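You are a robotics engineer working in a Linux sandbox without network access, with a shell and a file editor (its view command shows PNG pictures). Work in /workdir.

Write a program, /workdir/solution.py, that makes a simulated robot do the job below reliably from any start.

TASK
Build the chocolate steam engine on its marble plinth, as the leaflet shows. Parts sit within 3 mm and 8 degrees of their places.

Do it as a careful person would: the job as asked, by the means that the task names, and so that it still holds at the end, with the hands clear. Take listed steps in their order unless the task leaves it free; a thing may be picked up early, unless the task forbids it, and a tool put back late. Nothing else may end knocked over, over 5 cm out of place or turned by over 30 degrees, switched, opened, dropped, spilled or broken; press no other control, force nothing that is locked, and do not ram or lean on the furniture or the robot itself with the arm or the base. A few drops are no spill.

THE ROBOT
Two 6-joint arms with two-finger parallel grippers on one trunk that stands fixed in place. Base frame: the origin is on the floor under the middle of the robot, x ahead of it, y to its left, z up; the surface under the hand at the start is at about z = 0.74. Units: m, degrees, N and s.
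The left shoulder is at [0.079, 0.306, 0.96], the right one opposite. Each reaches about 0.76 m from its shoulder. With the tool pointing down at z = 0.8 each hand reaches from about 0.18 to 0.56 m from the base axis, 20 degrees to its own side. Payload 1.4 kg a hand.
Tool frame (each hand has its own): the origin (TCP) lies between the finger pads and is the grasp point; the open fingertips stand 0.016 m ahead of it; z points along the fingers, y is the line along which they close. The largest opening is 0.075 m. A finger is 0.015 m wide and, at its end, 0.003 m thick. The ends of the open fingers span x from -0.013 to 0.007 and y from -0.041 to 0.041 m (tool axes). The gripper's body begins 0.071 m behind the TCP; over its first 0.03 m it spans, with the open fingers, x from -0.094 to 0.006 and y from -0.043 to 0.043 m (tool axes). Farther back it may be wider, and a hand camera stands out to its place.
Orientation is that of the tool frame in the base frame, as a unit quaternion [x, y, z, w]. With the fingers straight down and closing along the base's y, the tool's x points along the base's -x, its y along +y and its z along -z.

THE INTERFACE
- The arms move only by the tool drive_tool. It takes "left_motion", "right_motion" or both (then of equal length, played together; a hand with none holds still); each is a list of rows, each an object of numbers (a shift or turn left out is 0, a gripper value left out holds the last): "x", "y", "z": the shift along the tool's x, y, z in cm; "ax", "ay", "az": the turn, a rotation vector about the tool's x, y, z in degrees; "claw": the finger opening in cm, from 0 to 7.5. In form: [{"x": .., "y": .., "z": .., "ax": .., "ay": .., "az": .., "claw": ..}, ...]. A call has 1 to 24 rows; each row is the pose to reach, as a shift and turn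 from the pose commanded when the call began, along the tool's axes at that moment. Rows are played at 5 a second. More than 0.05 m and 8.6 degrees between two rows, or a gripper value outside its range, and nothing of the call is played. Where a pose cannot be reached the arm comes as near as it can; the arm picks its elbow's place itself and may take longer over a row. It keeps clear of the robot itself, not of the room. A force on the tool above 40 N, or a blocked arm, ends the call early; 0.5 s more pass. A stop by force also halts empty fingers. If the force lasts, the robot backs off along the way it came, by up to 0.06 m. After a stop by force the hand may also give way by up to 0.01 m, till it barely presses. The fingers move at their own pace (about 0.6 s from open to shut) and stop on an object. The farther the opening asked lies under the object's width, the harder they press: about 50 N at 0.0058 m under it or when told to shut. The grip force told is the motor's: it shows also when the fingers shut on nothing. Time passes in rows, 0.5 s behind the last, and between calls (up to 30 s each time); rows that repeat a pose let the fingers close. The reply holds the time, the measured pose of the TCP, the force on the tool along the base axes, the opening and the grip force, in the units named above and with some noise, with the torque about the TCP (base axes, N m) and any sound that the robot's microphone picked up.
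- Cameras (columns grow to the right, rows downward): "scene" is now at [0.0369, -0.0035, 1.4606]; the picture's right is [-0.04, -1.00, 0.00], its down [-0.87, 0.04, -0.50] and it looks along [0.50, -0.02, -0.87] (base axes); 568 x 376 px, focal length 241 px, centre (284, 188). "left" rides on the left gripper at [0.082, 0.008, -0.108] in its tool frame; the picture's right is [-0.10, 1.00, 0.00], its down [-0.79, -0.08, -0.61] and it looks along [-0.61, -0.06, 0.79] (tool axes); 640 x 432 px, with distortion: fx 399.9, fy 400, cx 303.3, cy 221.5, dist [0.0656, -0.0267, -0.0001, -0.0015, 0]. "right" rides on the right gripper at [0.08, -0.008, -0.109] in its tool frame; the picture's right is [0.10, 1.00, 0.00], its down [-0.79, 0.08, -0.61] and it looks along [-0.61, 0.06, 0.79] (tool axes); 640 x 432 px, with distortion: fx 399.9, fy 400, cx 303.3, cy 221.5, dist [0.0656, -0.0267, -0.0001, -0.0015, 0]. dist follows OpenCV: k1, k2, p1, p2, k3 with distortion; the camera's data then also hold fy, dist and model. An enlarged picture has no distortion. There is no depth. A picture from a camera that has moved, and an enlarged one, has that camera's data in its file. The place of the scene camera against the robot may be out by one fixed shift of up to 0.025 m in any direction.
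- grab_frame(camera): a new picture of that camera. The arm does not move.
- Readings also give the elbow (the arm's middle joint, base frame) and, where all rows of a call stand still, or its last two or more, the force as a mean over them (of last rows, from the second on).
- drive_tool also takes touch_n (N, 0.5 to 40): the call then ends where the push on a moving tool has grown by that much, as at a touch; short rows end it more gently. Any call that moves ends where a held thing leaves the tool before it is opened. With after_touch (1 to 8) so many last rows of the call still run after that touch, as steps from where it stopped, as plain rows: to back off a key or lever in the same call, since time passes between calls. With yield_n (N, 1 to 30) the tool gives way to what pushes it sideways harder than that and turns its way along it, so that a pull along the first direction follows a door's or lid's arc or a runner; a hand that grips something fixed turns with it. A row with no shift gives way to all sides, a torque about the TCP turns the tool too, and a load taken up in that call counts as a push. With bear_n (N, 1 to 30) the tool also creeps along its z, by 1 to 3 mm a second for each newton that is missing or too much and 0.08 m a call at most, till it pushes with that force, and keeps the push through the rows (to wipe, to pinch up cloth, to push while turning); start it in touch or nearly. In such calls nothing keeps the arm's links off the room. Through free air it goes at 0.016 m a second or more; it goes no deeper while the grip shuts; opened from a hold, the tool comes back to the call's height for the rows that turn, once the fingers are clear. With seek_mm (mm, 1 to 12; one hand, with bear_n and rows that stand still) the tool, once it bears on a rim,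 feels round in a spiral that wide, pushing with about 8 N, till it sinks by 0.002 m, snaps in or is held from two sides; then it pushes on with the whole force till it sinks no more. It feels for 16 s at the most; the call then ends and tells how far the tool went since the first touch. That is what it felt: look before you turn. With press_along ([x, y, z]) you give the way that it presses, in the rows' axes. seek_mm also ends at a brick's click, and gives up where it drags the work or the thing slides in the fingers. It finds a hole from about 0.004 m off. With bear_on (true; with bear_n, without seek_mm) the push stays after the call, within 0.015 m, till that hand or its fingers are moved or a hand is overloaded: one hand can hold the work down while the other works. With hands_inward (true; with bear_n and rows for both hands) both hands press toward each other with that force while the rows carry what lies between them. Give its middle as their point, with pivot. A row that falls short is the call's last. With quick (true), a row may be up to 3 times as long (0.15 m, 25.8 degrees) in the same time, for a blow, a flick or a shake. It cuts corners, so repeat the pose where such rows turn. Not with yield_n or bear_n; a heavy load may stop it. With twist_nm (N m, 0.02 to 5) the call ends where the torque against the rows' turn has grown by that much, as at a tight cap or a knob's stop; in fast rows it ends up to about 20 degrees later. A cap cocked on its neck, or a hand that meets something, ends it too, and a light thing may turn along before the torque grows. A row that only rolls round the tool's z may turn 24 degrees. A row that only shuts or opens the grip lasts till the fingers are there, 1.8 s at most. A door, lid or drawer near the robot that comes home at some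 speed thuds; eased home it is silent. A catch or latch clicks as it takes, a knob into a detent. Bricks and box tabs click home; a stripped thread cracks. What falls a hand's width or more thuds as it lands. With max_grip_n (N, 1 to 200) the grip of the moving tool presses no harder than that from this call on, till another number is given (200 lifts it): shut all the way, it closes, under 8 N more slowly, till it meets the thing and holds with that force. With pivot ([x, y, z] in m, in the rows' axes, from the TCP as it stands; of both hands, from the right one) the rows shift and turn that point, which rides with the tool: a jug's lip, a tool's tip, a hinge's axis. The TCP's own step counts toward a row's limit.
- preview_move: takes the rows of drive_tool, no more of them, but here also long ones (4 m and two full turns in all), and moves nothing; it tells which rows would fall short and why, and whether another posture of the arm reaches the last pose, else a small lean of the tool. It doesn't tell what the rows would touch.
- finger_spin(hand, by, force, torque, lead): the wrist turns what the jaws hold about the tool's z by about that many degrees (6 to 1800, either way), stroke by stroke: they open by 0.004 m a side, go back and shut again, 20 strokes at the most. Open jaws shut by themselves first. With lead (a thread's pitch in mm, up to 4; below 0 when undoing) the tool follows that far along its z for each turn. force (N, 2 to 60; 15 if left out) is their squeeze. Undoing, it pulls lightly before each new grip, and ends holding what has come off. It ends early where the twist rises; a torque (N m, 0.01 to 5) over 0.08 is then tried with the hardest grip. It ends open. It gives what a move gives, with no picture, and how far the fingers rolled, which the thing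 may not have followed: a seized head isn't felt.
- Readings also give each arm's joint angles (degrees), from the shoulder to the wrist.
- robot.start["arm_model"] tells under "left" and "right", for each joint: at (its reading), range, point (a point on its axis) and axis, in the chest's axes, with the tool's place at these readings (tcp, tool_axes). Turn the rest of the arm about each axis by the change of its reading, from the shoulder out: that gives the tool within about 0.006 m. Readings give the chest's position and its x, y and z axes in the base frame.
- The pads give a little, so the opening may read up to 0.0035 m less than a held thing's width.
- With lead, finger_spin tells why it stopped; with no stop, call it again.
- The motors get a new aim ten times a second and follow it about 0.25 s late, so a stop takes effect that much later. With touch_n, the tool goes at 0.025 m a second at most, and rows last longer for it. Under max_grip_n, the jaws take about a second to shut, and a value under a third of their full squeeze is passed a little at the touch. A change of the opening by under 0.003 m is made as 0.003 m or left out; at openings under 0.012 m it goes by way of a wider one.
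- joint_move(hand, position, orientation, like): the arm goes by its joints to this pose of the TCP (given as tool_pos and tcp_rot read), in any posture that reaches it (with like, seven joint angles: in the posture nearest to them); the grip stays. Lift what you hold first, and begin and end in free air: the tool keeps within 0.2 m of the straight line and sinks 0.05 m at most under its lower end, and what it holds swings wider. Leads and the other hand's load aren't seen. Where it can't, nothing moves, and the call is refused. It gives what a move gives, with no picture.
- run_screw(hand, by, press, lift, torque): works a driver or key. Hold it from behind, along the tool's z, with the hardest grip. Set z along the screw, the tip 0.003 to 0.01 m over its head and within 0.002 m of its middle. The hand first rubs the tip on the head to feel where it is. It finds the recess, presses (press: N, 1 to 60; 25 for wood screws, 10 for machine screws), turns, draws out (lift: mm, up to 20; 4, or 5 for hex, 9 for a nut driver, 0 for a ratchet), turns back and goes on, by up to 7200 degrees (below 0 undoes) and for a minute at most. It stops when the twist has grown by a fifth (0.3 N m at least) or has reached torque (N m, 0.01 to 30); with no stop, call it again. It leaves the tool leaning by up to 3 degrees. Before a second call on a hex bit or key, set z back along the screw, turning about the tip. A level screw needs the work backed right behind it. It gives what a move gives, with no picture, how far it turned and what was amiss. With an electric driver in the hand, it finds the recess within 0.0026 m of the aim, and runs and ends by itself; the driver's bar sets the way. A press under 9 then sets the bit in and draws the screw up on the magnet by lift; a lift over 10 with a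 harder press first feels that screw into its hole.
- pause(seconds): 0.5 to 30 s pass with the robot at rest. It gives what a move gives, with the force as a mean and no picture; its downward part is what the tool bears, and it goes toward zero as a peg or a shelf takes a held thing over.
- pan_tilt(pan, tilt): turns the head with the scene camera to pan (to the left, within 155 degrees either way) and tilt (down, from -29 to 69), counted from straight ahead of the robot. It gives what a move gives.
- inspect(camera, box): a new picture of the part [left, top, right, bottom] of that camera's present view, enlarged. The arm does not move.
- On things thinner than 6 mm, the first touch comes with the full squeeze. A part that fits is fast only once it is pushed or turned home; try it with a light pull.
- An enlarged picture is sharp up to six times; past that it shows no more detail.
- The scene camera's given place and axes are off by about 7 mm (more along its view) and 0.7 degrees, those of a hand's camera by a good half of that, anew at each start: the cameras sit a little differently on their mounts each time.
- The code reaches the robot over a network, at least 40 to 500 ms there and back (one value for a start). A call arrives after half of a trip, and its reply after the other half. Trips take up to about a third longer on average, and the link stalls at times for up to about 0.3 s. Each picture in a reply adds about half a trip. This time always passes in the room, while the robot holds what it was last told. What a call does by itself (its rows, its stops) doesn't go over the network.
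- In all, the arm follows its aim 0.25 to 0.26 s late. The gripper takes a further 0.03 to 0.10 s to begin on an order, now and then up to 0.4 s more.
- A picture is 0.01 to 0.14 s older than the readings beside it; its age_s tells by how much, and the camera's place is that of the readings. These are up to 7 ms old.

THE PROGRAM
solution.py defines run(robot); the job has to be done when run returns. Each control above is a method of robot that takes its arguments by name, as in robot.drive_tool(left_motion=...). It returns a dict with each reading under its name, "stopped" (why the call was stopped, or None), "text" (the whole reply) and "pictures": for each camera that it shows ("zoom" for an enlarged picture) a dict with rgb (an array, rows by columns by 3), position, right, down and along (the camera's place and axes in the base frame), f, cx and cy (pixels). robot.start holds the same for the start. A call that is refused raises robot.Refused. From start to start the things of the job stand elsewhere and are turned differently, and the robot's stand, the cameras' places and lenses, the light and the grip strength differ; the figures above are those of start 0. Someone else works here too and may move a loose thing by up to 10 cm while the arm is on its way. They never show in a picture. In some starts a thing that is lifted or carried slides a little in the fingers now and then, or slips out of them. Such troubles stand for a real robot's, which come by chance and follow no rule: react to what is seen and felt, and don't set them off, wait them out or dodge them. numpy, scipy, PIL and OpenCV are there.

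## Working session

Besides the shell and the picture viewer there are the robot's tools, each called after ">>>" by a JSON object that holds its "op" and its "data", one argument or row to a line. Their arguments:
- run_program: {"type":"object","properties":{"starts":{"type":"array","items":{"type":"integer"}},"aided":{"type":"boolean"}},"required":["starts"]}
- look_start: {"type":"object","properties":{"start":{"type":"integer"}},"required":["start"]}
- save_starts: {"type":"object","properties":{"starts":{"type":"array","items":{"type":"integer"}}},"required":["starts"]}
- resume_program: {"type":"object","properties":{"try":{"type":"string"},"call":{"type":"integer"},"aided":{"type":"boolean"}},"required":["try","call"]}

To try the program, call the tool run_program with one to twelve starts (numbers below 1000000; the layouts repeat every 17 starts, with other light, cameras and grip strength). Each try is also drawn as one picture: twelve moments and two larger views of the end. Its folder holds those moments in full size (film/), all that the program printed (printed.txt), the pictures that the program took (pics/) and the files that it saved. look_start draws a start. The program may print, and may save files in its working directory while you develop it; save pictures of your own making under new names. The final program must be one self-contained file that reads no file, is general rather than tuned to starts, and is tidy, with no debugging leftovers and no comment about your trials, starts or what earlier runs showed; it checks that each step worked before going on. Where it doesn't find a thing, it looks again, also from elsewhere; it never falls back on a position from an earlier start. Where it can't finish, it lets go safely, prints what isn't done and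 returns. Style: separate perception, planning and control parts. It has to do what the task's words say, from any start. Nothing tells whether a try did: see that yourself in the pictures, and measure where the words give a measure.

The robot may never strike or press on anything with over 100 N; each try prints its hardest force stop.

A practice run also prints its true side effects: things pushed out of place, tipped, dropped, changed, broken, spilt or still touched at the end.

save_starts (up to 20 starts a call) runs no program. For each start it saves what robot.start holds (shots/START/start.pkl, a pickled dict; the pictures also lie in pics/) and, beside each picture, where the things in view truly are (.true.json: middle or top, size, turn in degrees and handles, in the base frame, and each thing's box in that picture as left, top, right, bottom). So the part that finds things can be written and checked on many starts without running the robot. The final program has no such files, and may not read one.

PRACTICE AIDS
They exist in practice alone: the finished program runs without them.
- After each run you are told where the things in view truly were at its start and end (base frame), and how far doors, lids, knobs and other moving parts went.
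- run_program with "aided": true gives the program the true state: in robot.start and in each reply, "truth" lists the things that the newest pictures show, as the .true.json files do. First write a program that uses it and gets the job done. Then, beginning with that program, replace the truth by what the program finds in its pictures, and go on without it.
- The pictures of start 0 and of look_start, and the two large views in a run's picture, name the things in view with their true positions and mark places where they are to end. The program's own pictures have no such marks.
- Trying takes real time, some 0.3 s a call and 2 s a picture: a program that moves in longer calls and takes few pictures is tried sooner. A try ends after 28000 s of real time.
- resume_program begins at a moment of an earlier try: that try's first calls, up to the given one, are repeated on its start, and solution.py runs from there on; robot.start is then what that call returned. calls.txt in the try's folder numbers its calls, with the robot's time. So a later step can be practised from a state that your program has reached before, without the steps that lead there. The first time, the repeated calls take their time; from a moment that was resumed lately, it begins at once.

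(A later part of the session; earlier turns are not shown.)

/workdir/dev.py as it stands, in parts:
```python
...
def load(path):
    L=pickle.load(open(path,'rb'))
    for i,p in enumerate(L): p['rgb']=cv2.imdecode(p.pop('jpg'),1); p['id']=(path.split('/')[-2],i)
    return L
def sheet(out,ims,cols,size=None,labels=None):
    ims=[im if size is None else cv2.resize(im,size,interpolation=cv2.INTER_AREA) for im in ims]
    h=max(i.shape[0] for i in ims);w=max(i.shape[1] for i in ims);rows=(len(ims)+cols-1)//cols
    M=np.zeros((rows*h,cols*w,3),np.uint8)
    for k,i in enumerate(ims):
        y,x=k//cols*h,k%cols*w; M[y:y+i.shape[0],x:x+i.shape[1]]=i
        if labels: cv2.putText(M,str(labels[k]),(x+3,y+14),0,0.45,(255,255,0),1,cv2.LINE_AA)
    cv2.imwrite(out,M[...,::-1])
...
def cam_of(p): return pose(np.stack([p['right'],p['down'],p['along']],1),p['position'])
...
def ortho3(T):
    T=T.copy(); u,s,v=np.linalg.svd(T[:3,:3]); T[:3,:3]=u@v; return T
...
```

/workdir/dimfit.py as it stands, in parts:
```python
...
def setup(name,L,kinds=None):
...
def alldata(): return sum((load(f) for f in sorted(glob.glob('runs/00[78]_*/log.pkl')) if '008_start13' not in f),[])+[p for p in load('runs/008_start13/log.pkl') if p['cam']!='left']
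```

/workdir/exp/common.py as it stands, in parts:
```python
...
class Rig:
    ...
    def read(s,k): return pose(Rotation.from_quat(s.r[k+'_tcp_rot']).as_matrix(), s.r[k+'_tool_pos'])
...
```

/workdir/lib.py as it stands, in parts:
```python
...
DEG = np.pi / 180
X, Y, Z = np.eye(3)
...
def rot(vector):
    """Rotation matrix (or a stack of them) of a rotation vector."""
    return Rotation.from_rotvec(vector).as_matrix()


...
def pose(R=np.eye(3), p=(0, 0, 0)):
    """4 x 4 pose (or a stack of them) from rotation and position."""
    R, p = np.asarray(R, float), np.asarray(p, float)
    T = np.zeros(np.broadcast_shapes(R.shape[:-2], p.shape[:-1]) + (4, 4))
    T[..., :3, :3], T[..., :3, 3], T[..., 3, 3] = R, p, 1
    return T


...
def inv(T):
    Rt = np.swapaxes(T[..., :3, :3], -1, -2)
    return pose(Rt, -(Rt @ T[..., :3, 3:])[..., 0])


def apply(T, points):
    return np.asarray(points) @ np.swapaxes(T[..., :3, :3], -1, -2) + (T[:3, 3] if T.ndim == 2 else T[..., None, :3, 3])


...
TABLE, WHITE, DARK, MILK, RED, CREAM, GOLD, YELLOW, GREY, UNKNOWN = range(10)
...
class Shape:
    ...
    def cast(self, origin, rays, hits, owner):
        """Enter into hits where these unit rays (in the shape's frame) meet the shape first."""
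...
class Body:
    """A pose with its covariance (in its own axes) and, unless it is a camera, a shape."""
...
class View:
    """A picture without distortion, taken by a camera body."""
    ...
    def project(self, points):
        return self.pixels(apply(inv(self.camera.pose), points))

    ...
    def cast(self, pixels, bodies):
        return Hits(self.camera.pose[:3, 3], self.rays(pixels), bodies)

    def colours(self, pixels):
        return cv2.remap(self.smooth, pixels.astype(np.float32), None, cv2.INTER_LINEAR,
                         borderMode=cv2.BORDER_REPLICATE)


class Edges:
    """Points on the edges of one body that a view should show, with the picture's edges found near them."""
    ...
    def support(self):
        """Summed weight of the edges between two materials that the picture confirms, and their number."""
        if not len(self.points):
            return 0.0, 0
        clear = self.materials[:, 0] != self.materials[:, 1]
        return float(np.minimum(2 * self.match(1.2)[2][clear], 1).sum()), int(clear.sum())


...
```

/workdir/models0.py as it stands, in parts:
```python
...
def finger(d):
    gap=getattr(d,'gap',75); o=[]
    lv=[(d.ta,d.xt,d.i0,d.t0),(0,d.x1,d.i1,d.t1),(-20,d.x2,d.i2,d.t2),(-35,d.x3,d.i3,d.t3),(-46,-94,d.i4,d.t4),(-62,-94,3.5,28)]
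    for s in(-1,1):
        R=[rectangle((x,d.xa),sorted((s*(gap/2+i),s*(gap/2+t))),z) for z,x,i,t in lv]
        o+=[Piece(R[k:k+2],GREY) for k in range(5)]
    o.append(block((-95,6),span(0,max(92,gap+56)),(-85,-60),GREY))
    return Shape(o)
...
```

View /workdir/tmp/a.png

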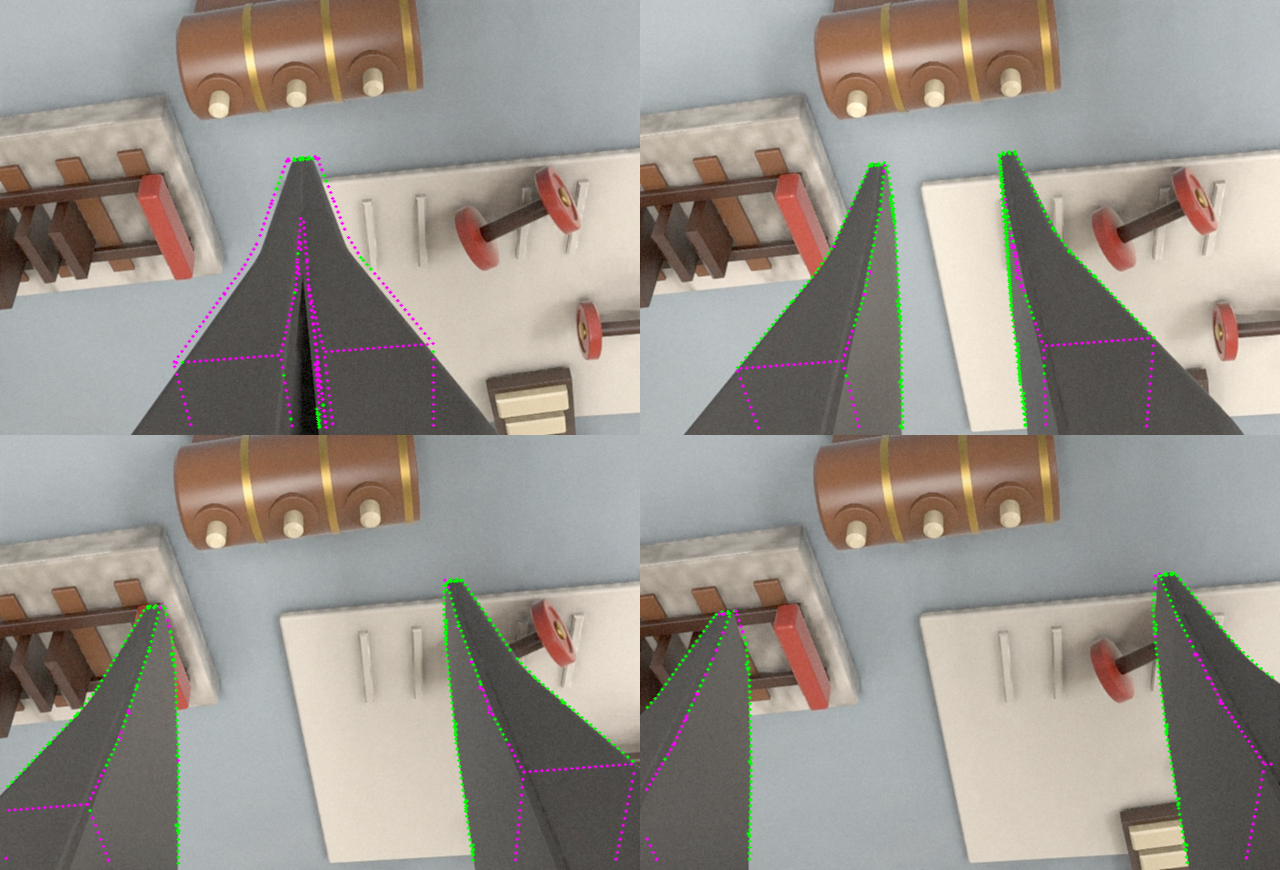

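```bash
cd /workdir
cat > tmp/t.py <<'EOF'
from dimfit import *
ims=[];lab=[]
for s in list(range(17))+[27,44,1000]:
    r=pickle.load(open(f'shots/{s}/start.pkl','rb')); p=r['pictures']['scene']; v=View(p,Body(ortho3(cam_of(p))))
    xs,ys=np.meshgrid(np.arange(.85,-.75,-.004),np.arange(1.15,.1,-.004))
    px=v.project(np.stack([ys,xs,xs*0+.74],-1).reshape(-1,3)).reshape(xs.shape+(2,)).astype(np.float32)
    ims.append(cv2.remap(v.rgb,px,None,cv2.INTER_LINEAR)); lab.append(s)
sheet('tmp/a.png',ims,4,labels=lab)
EOF
python3 -c "exec(open('tmp/t.py').read())"
```

```text
(no output)
```

View /workdir/tmp/a.png

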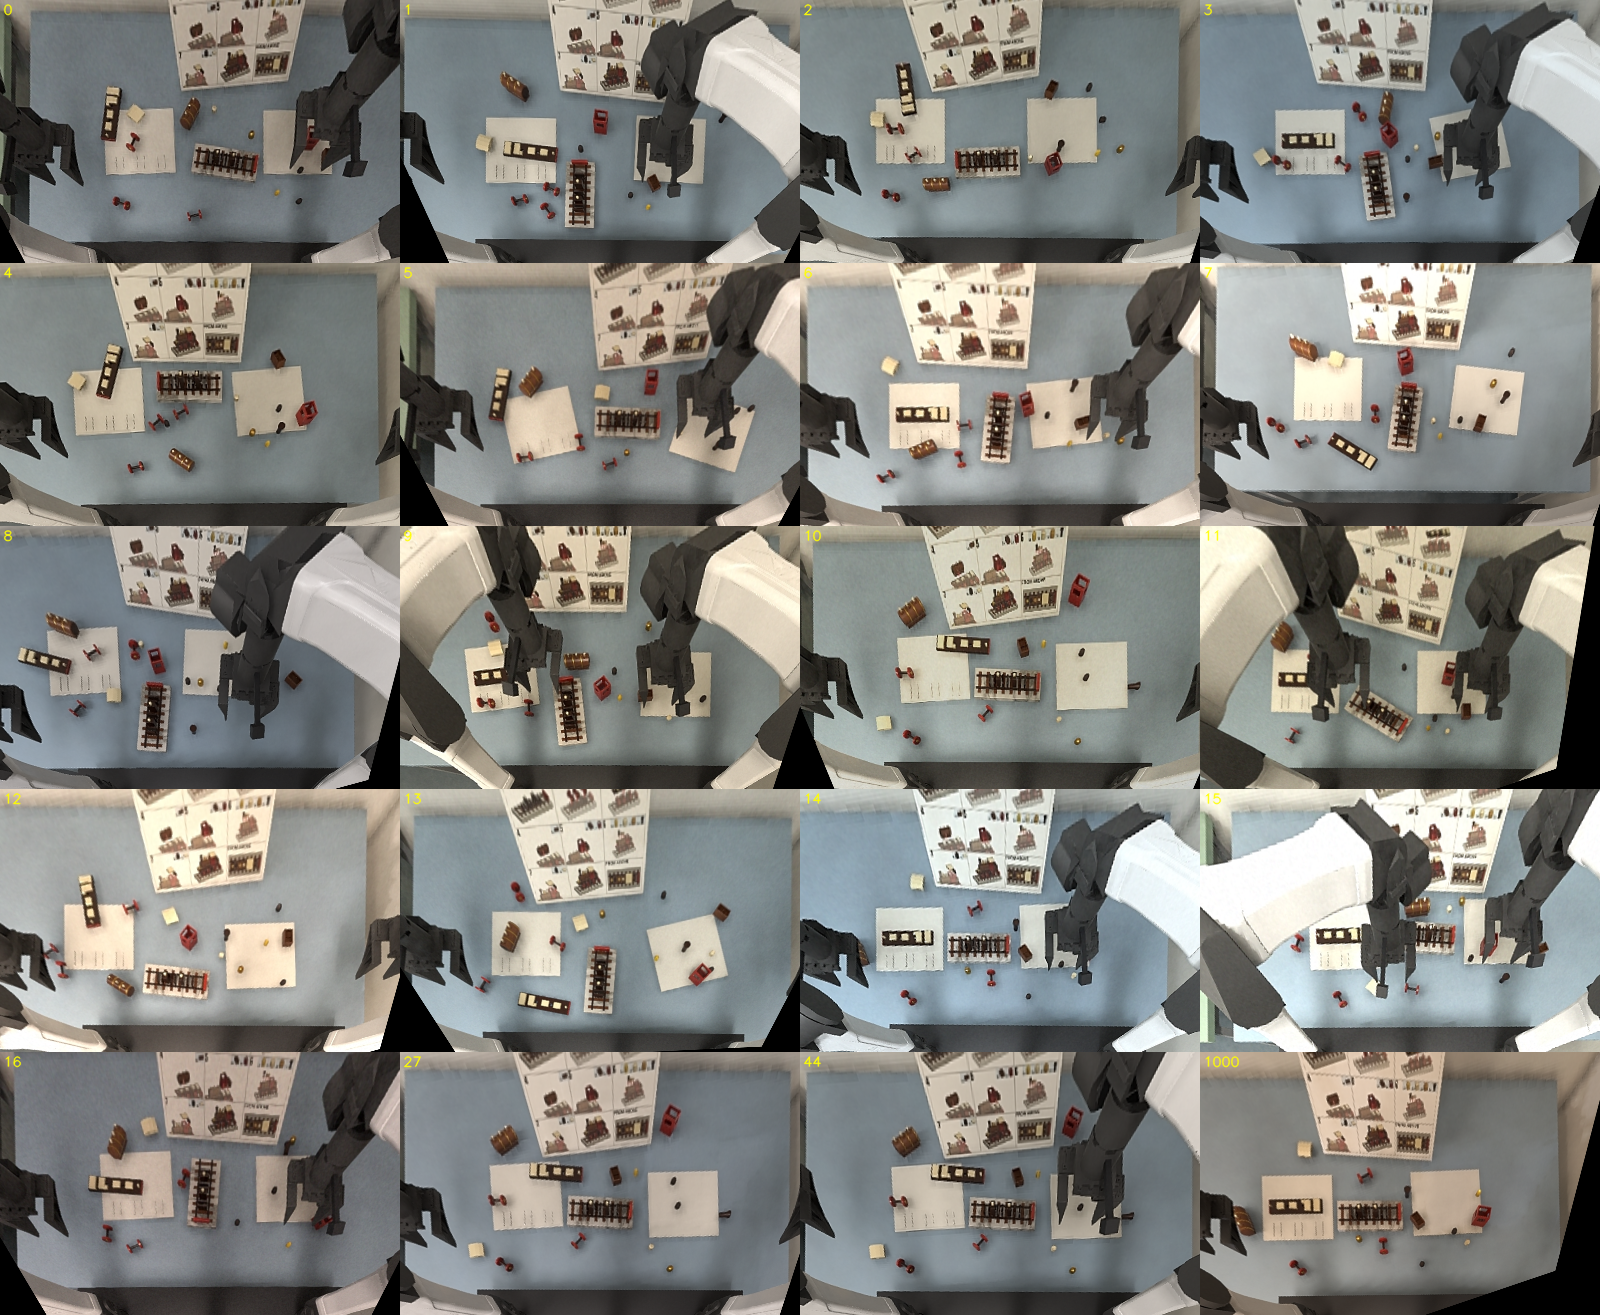

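```bash
cd /workdir && cat > tmp/t.py <<'EOF'
from dimfit import *
def feat(c): 
    l=np.log(c+4.); return np.stack([l[...,0]-l[...,1],l[...,2]-l[...,1],l.mean(-1)],-1)
for s in list(range(17))+[27,44,1000]:
    r=pickle.load(open(f'shots/{s}/start.pkl','rb')); p=r['pictures']['scene']; v=View(p,Body(ortho3(cam_of(p))))
    xs,ys=np.meshgrid(np.arange(.6,-.5,-.004),np.arange(.75,.25,-.004))
    px=v.project(np.stack([ys,xs,xs*0+.74],-1).reshape(-1,3)).reshape(xs.shape+(2,)).astype(np.float32)
    c=cv2.remap(v.rgb,px,None,cv2.INTER_LINEAR).reshape(-1,3).astype(float); f=feat(c)
    b=f[:,1]-f[:,0]; blue=(b>np.percentile(b,60)); fb=np.median(f[blue],0)
    w=(f[:,2]>fb[2]+.12)&(b<np.median(b[blue])-.15); fw=np.median(f[w],0)
    print(s,'blue',np.median(c[blue],0),'white',np.median(c[w],0),fw[:2],'diff',np.round(fb-fw,3).tolist())
EOF
python3 -c "exec(open('tmp/t.py').read())"
```

```text
0 blue [108. 115. 119.] white [175.5 163.  146. ] [ 0.07 -0.1 ] diff [-0.133, 0.131, -0.335]
1 blue [116. 128. 133.] white [191. 183. 166.] [ 0.04 -0.09] diff [-0.131, 0.126, -0.349]
2 blue [121. 133. 136.] white [184. 177. 159.] [ 0.04 -0.11] diff [-0.128, 0.126, -0.277]
3 blue [112. 128. 139.] white [183. 182. 172.] [ 0.   -0.05] diff [-0.13, 0.125, -0.339]
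4 blue [119. 127. 126.] white [183. 170. 149.] [ 0.07 -0.13] diff [-0.127, 0.131, -0.289]
5 blue [129. 135. 134.] white [214. 195. 171.] [ 0.09 -0.13] diff [-0.126, 0.127, -0.363]
6 blue [155. 161. 161.] white [231. 213. 188.] [ 0.08 -0.12] diff [-0.116, 0.12, -0.276]
7 blue [136. 142. 144.] white [236. 218. 195.] [ 0.07 -0.11] diff [-0.116, 0.122, -0.416]
8 blue [108. 118. 127.] white [181. 174. 164.] [ 0.04 -0.06] diff [-0.13, 0.128, -0.375]
9 blue [125. 133. 128.] white [196. 181. 154.] [ 0.07 -0.15] diff [-0.127, 0.121, -0.308]
10 blue [138. 148. 145.] white [208. 202. 179.] [ 0.02 -0.12] diff [-0.094, 0.095, -0.304]
11 blue [123. 132. 126.] white [206. 193. 164.] [ 0.06 -0.16] diff [-0.127, 0.117, -0.376]
12 blue [171. 174. 173.] white [251. 228. 199.] [ 0.09 -0.13] diff [-0.111, 0.125, -0.258]
13 blue [129. 143. 148.] white [217. 210. 191.] [ 0.03 -0.09] diff [-0.13, 0.124, -0.381]
14 blue [136. 157. 171.] white [212. 216. 207.] [-0.02 -0.04] diff [-0.122, 0.122, -0.307]
15 blue [172. 190. 197.] white [251. 247. 233.] [ 0.02 -0.05] diff [-0.112, 0.084, -0.265]
16 blue [113. 116. 122.] white [188. 169. 154.] [ 0.1  -0.09] diff [-0.134, 0.132, -0.36]
27 blue [118. 126. 133.] white [194. 182. 167.] [ 0.07 -0.08] diff [-0.129, 0.127, -0.352]
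44 blue [115. 125. 131.] white [193. 183. 167.] [ 0.05 -0.09] diff [-0.129, 0.128, -0.369]
1000 blue [121. 122. 120.] white [191. 170. 149.] [ 0.12 -0.14] diff [-0.124, 0.114, -0.326]
```

```bash
cd /workdir && cat > tmp/t.py <<'EOF'
from dimfit import *
import collections
L=alldata()
def feat(c): 
    l=np.log(c+4.); return np.stack([l[...,0]-l[...,1],l[...,2]-l[...,1],l.mean(-1)],-1)
def blue(rgb):
    f=feat(cv2.GaussianBlur(rgb.astype(np.float32),(0,0),1.5)[::4,::4].reshape(-1,3)); f=f[(f[:,2]>np.log(80))&(f[:,2]<np.log(235))]
    b=f[:,1]-f[:,0]; m=np.median(f[b>np.percentile(b,70)],0)
    for i in range(3): k=np.linalg.norm(f[:,:2]-m[:2],axis=1)<.04; m=np.median(f[k],0)
    return m,k.mean()
G=collections.defaultdict(list)
for p in L:
    tag=p['tag'] if isinstance(p['tag'],str) else p['tag'][0]
    if tag in('tile','full'): G[p['id'][0],p['cam']].append(blue(p['rgb']))
ref={}
for k,v in G.items():
    m=np.array([a for a,b in v]); ref[k]=np.median(m,0); print(k,len(v),np.round(ref[k],3).tolist(),'mad',np.round(np.percentile(abs(m-ref[k]),80,axis=0),3).tolist())
S=[]
for name in m0.NAMES:
    if name=='cab2': continue
    for v,b,bodies in setup(name,L,('zoom','scene') if name!='plinth' else ('full','scene')):
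        e=Edges(v,b,bodies,3); s=e.support()
        if s[0]/max(s[1],1)<.8: continue
        px=np.stack(np.meshgrid(np.arange(0,v.size[0],3.),np.arange(0,v.size[1],3.)),-1); h=v.cast(px.reshape(-1,2),bodies); M=h.material.reshape(px.shape[:2]); O=h.owner.reshape(px.shape[:2])
        f=feat(v.colours(px)); r=ref[v.p['id'][0],v.p['cam']]; f[...,:2]-=r[:2]; raw=v.colours(px)
        isb=(np.linalg.norm(f[...,:2],axis=-1)<.05)&(M==UNKNOWN); isw=(np.linalg.norm(f[...,:2]-[.128,-.126],axis=-1)<.06)&(M==UNKNOWN)
        lev=np.percentile(np.r_[f[isb,2],f[isw,2]-.33],70); f[...,2]-=lev
        for m in np.unique(M):
            k=ndimage.binary_erosion(M==m)
            if m==UNKNOWN: k&=ndimage.binary_dilation(O==0,iterations=12)&(np.linalg.norm(f[...,:2]-[.064,-.063],axis=-1)<.2)
            i=np.flatnonzero(k); i=np.random.permutation(i)[:150]
            S+=[(m,name,v.p['cam']=='scene',*a,*c) for a,c in zip(f.reshape(-1,3)[i],raw.reshape(-1,3)[i])]
pickle.dump(S,open('tmp/col.pkl','wb'))
im=np.full((900,1500,3),255,np.uint8); col={WHITE:(150,150,255),DARK:(0,0,0),MILK:(160,90,30),RED:(255,0,0),CREAM:(0,200,0),GOLD:(255,0,255),YELLOW:(220,220,0),GREY:(0,200,200),UNKNOWN:(0,0,255)}
for i in np.random.permutation(len(S))[:60000]:
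    m,n,sc,a,b,c,*_=S[i]
    cv2.circle(im,(int(100+a*500),int(60-b*650)),1,col[m],-1); cv2.circle(im,(int(850+(a-b)*420),int(200-c*300)),1,col[m],-1)
cv2.imwrite('tmp/a.png',im[...,::-1])
EOF
python3 -c "exec(open('tmp/t.py').read())"
```

```text
('007_start10', 'scene') 9 [-0.06800000369548798, -0.027000000700354576, 4.881999969482422] mad [0.0020000000949949026, 0.0020000000949949026, 0.06400000303983688]
('007_start10', 'left') 17 [-0.061000000685453415, -0.04600000008940697, 5.041999816894531] mad [0.004000000189989805, 0.004000000189989805, 0.10400000214576721]
('007_start10', 'right') 22 [-0.05900000035762787, -0.03799999877810478, 5.068999767303467] mad [0.004000000189989805, 0.003000000026077032, 0.09600000083446503]
('007_start11', 'scene') 9 [-0.06499999761581421, -0.04699999839067459, 4.88100004196167] mad [0.0020000000949949026, 0.003000000026077032, 0.08100000023841858]
('007_start11', 'left') 17 [-0.05999999865889549, 0.004000000189989805, 4.8460001945495605] mad [0.004999999888241291, 0.004000000189989805, 0.10700000077486038]
('007_start11', 'right') 27 [-0.06499999761581421, -0.03799999877810478, 5.002999782562256] mad [0.004999999888241291, 0.004000000189989805, 0.10199999809265137]
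('007_start15', 'scene') 9 [-0.09700000286102295, 0.03099999949336052, 5.185999870300293] mad [0.004000000189989805, 0.0010000000474974513, 0.07900000363588333]
('007_start15', 'left') 17 [-0.06300000101327896, 0.013000000268220901, 5.025000095367432] mad [0.003000000026077032, 0.003000000026077032, 0.10700000077486038]
('007_start15', 'right') 32 [-0.04500000178813934, 0.007000000216066837, 5.046000003814697] mad [0.006000000052154064, 0.004000000189989805, 0.11900000274181366]
('008_start2', 'scene') 9 [-0.08799999952316284, 0.014999999664723873, 4.85099983215332] mad [0.004000000189989805, 0.0010000000474974513, 0.06300000101327896]
('008_start2', 'left') 6 [-0.05000000074505806, 0.012000000104308128, 4.974999904632568] mad [0.009999999776482582, 0.004999999888241291, 0.02199999988079071]
('008_start2', 'right') 12 [-0.06599999964237213, -0.006000000052154064, 4.9710001945495605] mad [0.006000000052154064, 0.004000000189989805, 0.10599999874830246]
('008_start6', 'scene') 9 [-0.03400000184774399, -0.003000000026077032, 5.10099983215332] mad [0.0020000000949949026, 0.0010000000474974513, 0.0729999989271164]
('008_start6', 'left') 12 [-0.041999999433755875, -0.014000000432133675, 5.11299991607666] mad [0.007000000216066837, 0.004999999888241291, 0.07599999755620956]
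('008_start13', 'scene') 9 [-0.09200000017881393, 0.029999999329447746, 5.000999927520752] mad [0.004000000189989805, 0.004000000189989805, 0.03700000047683716]
('008_start13', 'right') 12 [0.008999999612569809, -0.035999998450279236, 5.065000057220459] mad [0.00800000037997961, 0.004000000189989805, 0.10499999672174454]
```

View /workdir/tmp/a.png

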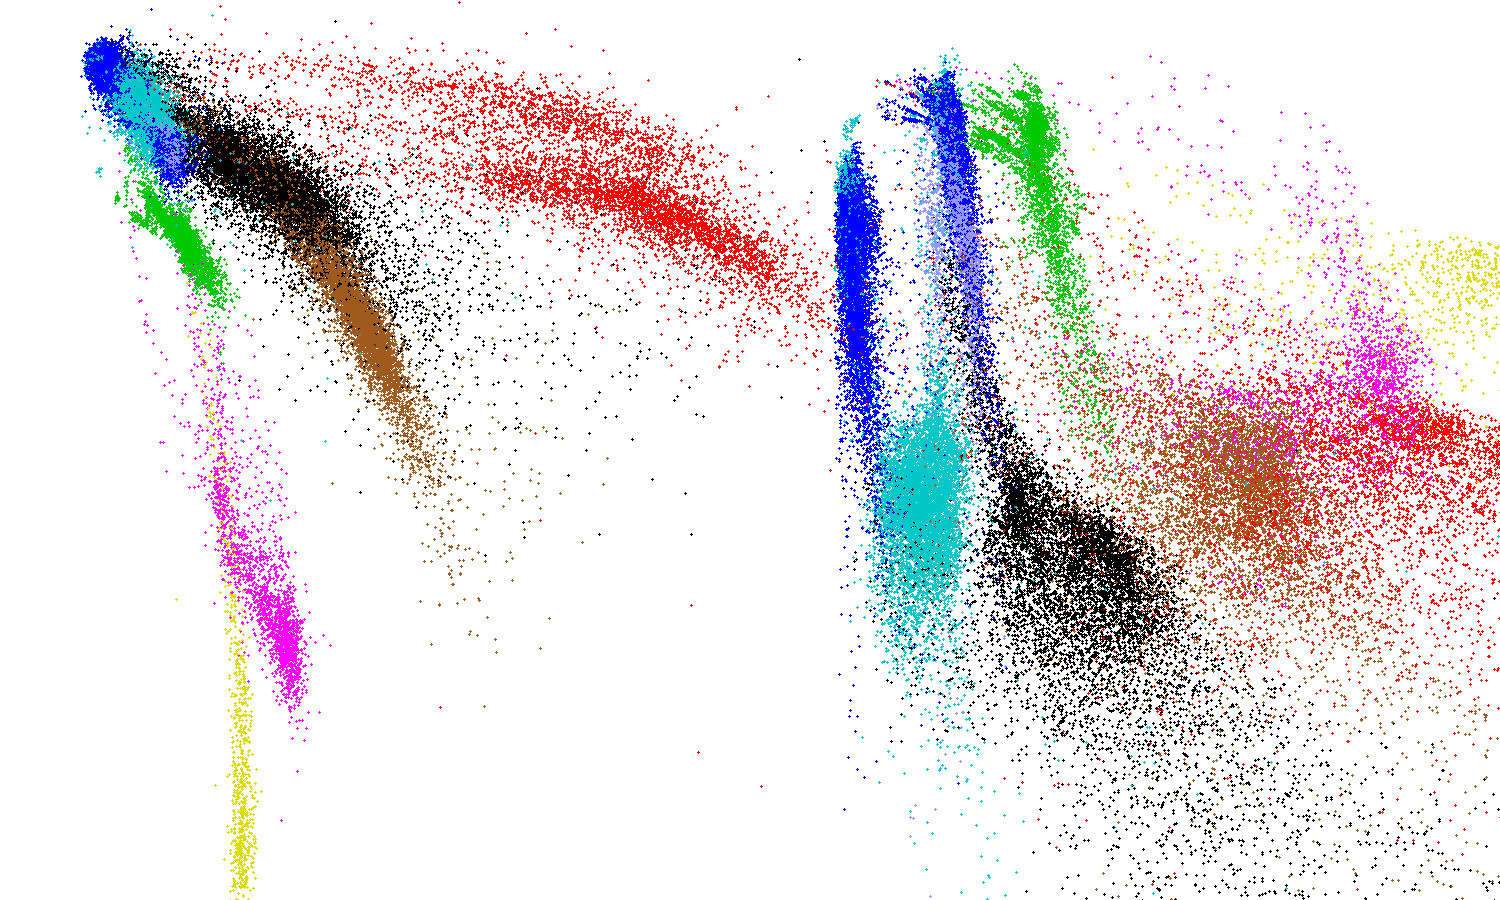

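```bash
cd /workdir && cat > colfit.py <<'EOF'
import numpy as np
def tfit(X,nu=4):
    m=np.median(X,0); C=np.cov(X.T)
    for i in range(30):
        d=np.einsum('ni,ij,nj->n',X-m,np.linalg.inv(C),X-m); w=(nu+3)/(nu+d)
        m=w@X/w.sum(); C=(w[:,None]*(X-m)).T@(X-m)/len(X)+np.diag([.008,.008,.03])**2
    return m,C
def loglike(X,m,C,nu=4):
    d=np.einsum('ni,ij,nj->n',X-m,np.linalg.inv(C),X-m); return -(nu+3)/2*np.log1p(d/nu)-.5*np.log(np.linalg.det(C))
def report(M,F):
    names='TABLE WHITE DARK MILK RED CREAM GOLD YELLOW GREY'.split()
    mods=[tfit(F[M==m]) for m in range(9)]
    LL=np.stack([loglike(F,*k) for k in mods],1); like=np.exp(.5*(LL-LL.max(1,keepdims=True)))
    for m in range(9): print(f'{names[m]:7s}',(M==m).sum(),np.round(like[M==m].mean(0),2))
    for n,(m,C) in zip(names,mods):
        s=np.sqrt(np.diag(C)); R=C/np.outer(s,s)
        print(f'    {n}: (({m[0]:.3f}, {m[1]:.3f}, {m[2]:.2f}), ({s[0]:.3f}, {s[1]:.3f}, {s[2]:.2f}), ({R[0,1]:.2f}, {R[0,2]:.2f}, {R[1,2]:.2f})),')
EOF
cat > tmp/t.py <<'EOF'
from dimfit import *
import colfit
S=pickle.load(open('tmp/col.pkl','rb')); M=np.array([s[0] for s in S]); F=np.array([s[3:6] for s in S],float)
u=M==UNKNOWN; M[u]=np.where(F[u,0]-F[u,1]<.13,TABLE,WHITE)
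colfit.report(M,F)
# leaflet
L=alldata(); P=[p for p in L if p['tag']=='full' and p['cam']=='scene']
ims=[cv2.resize(p['rgb'][0:170,150:420],None,fx=2,fy=2,interpolation=cv2.INTER_CUBIC) for p in P]
sheet('tmp/a.png',ims,3)
EOF
python3 -c "exec(open('tmp/t.py').read())"; ls runs/009_start0/film
```

```text
TABLE   24686 [0.97 0.01 0.05 0.   0.01 0.   0.01 0.   0.19]
WHITE   19114 [0.01 0.96 0.06 0.01 0.01 0.02 0.01 0.01 0.15]
DARK    18167 [0.01 0.06 0.96 0.21 0.05 0.01 0.01 0.02 0.14]
MILK    11975 [0.   0.02 0.22 0.93 0.02 0.01 0.01 0.02 0.03]
RED     12726 [0.   0.01 0.06 0.04 0.98 0.   0.   0.01 0.01]
CREAM   8499 [0.   0.03 0.02 0.01 0.01 1.   0.03 0.04 0.02]
GOLD    4367 [0.   0.01 0.01 0.   0.   0.04 0.97 0.16 0.01]
YELLOW  1980 [0.   0.   0.   0.   0.   0.01 0.15 0.97 0.  ]
GREY    20200 [0.17 0.12 0.17 0.01 0.02 0.01 0.01 0.   0.8 ]
    TABLE: ((0.002, -0.002, -0.14), (0.014, 0.014, 0.17), (-0.12, -0.17, 0.29)),
    WHITE: ((0.124, -0.121, 0.13), (0.017, 0.018, 0.21), (-0.43, -0.43, 0.44)),
    DARK: ((0.341, -0.193, -1.25), (0.104, 0.065, 0.31), (-0.80, -0.65, 0.60)),
    MILK: ((0.511, -0.390, -0.97), (0.070, 0.088, 0.23), (-0.91, -0.39, 0.41)),
    RED: ((1.026, -0.199, -0.90), (0.211, 0.081, 0.25), (-0.78, -0.32, 0.21)),
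    CREAM: ((0.162, -0.273, 0.13), (0.030, 0.029, 0.19), (-0.77, -0.51, 0.60)),
    GOLD: ((0.337, -0.831, -0.62), (0.053, 0.113, 0.19), (-0.84, 0.19, -0.07)),
    YELLOW: ((0.283, -1.141, -0.32), (0.019, 0.228, 0.15), (-0.62, -0.23, -0.10)),
    GREY: ((0.087, -0.077, -0.91), (0.037, 0.037, 0.37), (-0.73, -0.35, 0.29)),
00_0s.png
01_16s.png
02_26s.png
03_44s.png
04_60s.png
05_76s.png
06_87s.png
07_105s.png
08_124s.png
09_146s.png
10_162s.png
11_189s.png
```

View /workdir/tmp/a.png

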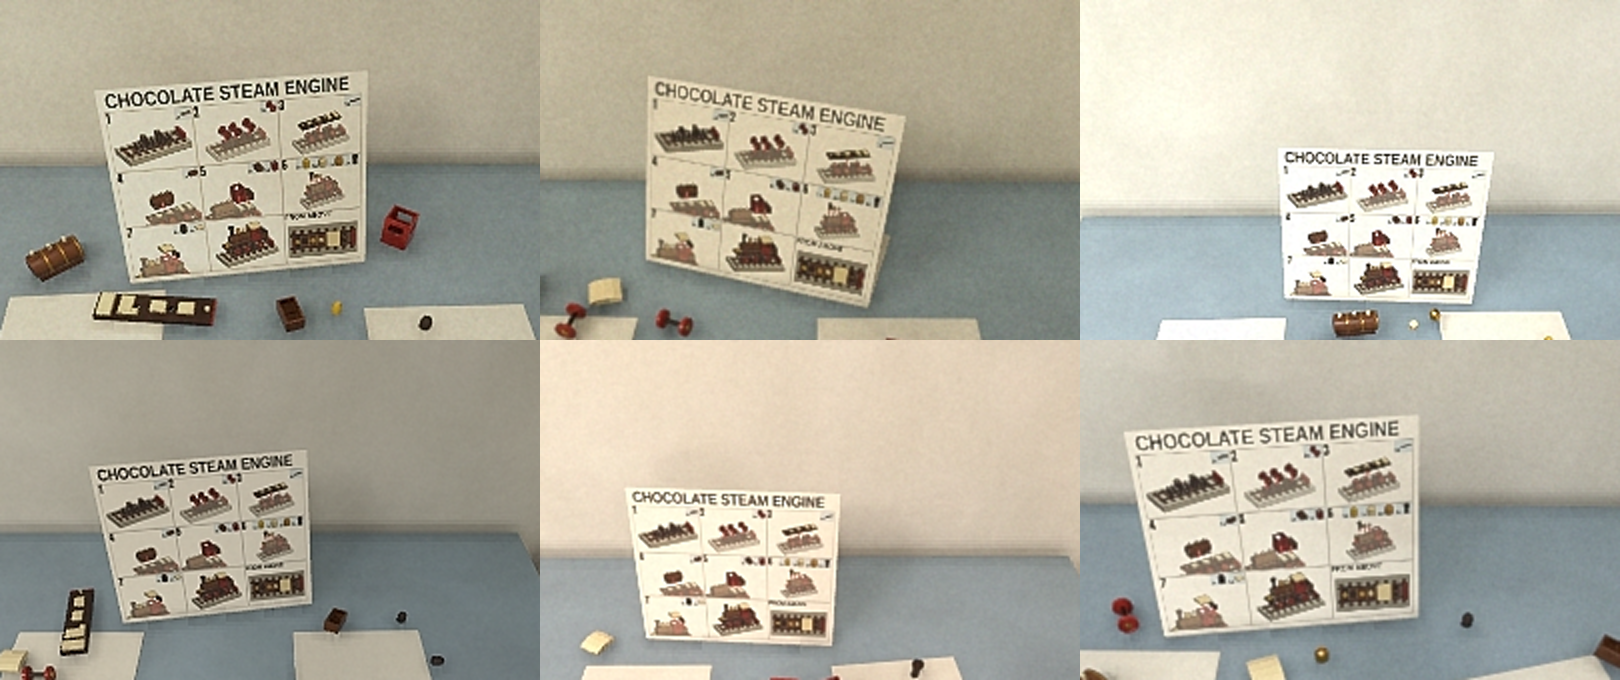

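View /workdir/runs/009_start0/film.png

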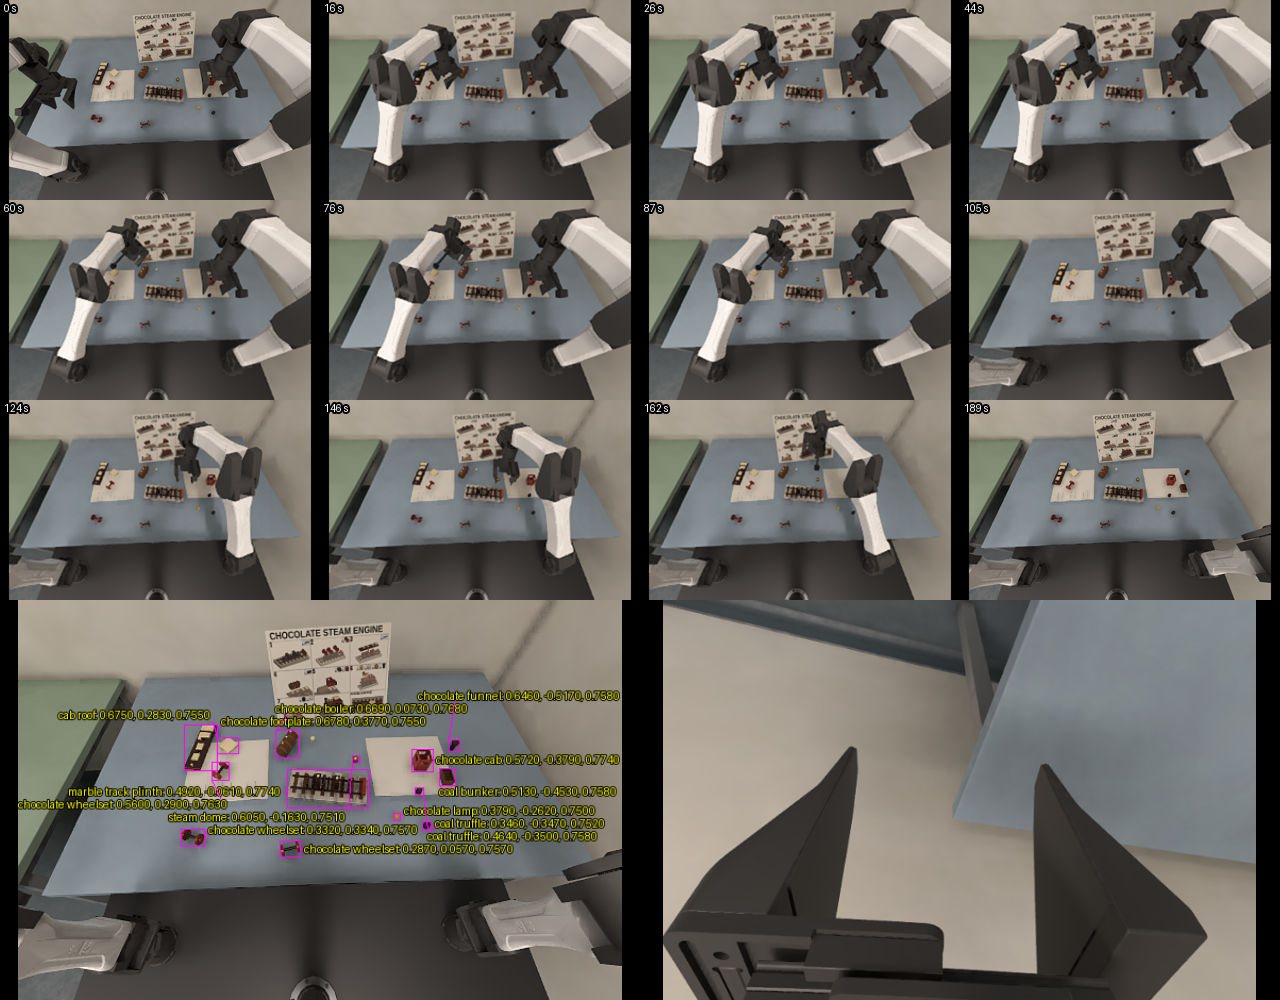

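```bash
cd /workdir && cat > tmp/t.py <<'EOF'
from dimfit import *
from scipy.optimize import least_squares
L=alldata(); P=[p for p in L if p['tag']=='full' and p['cam']=='scene']
C=[[(95,90),(367,70),(366,260),(133,283)],[(648,76),(906,116),(869,307),(646,260)],[(1278,148),(1495,152),(1471,303),(1285,302)],[(89,465),(308,449),(312,603),(123,623)],[(626,488),(840,493),(831,645),(645,637)],[(1123,431),(1419,415),(1398,621),(1166,636)]]
for i,(p,c) in enumerate(zip(P,C)):
    v=View(p,Body(ortho3(cam_of(p)))); u=(np.array(c,float)-[540*(i%3),340*(i//3)])/2+[150,0]-.25
    def res(x):
        W,H,a=x[3:]; pts=np.array([[H*np.sin(a),W/2,H*np.cos(a)],[H*np.sin(a),-W/2,H*np.cos(a)],[0,-W/2,0],[0,W/2,0]])
        return (v.project(apply(pose(rot(Z*x[2]),[x[0],x[1],.74]),pts))-u).ravel()
    s=least_squares(res,[.8,0,0,.36,.27,.3]); print(p['id'],np.round(s.x,3),s.x[[2,5]]/DEG,np.abs(s.fun).max())
EOF
python3 -c "exec(open('tmp/t.py').read())" 2>&1 | sed 's/^/ /'; python3 -c "
import json;d=json.load(open('/workdir/dims.json'))
for k in ('roof','funnel','steam','truffle','bunker','cab'): print(k,{a:round(b,2) for a,b in d[k].items()})"
```

```text
 ('007_start10', 2) [0.77 0.03 0.14 0.44 0.31 0.52] [ 8.11 29.83] 0.41226489764693497
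 ('007_start11', 2) [ 0.73  0.1  -0.27  0.42  0.3   0.54] [-15.67  30.75] 0.19679327373296474
 ('007_start15', 2) [ 0.74 -0.07 -0.03  0.43  0.31  0.49] [-1.42 28.32] 0.5872334571200213
 ('008_start2', 2) [0.82 0.11 0.14 0.43 0.31 0.52] [ 8.3  29.74] 0.15753971517710852
 ('008_start6', 2) [ 0.74  0.16 -0.05  0.44  0.31  0.56] [-3.1  32.26] 0.3256639243149948
 ('008_start13', 2) [0.71 0.1  0.07 0.4  0.31 0.31] [ 4.04 18.01] 3.3496378539252873
roof {'lx': 48.07, 'ly': 53.99, 'z0': 9.3, 'z1': 10.2, 'y2': 14.87, 'z2': 15.67, 'z3': 17.14, 'px': 32.0, 'py': 38.0}
funnel {'r0': 8.64, 'z1': 21.76, 'z2': 31.51, 'r2': 12.59, 'z3': 37.41, 'r3': 13.02}
steam {'r0': 11.41, 'z1': 12.64, 'z2': 18.55, 'r2': 9.15, 'z3': 20.7, 'r3': 6.5, 'z4': 22.0, 'r4': 3.0}
truffle {'rb': 7.93, 'z0': 3.01, 'r0': 9.99, 'z1': 17.87, 'r1': 10.06, 'z2': 23.22, 'r2': 7.79, 'z3': 24.0, 'r3': 3.0}
bunker {'lx': 32.16, 'ly': 53.19, 't': 3.23, 'h': 23.6, 'fl': 10.77, 'dt': 2.53, 'dh': 19.88}
cab {'lx': 42.32, 'ly': 48.34, 't': 3.86, 'h': 55.88, 'w0': 29.66, 'w1': 47.41, 'wx': 24.83, 'wy': 28.87}
```

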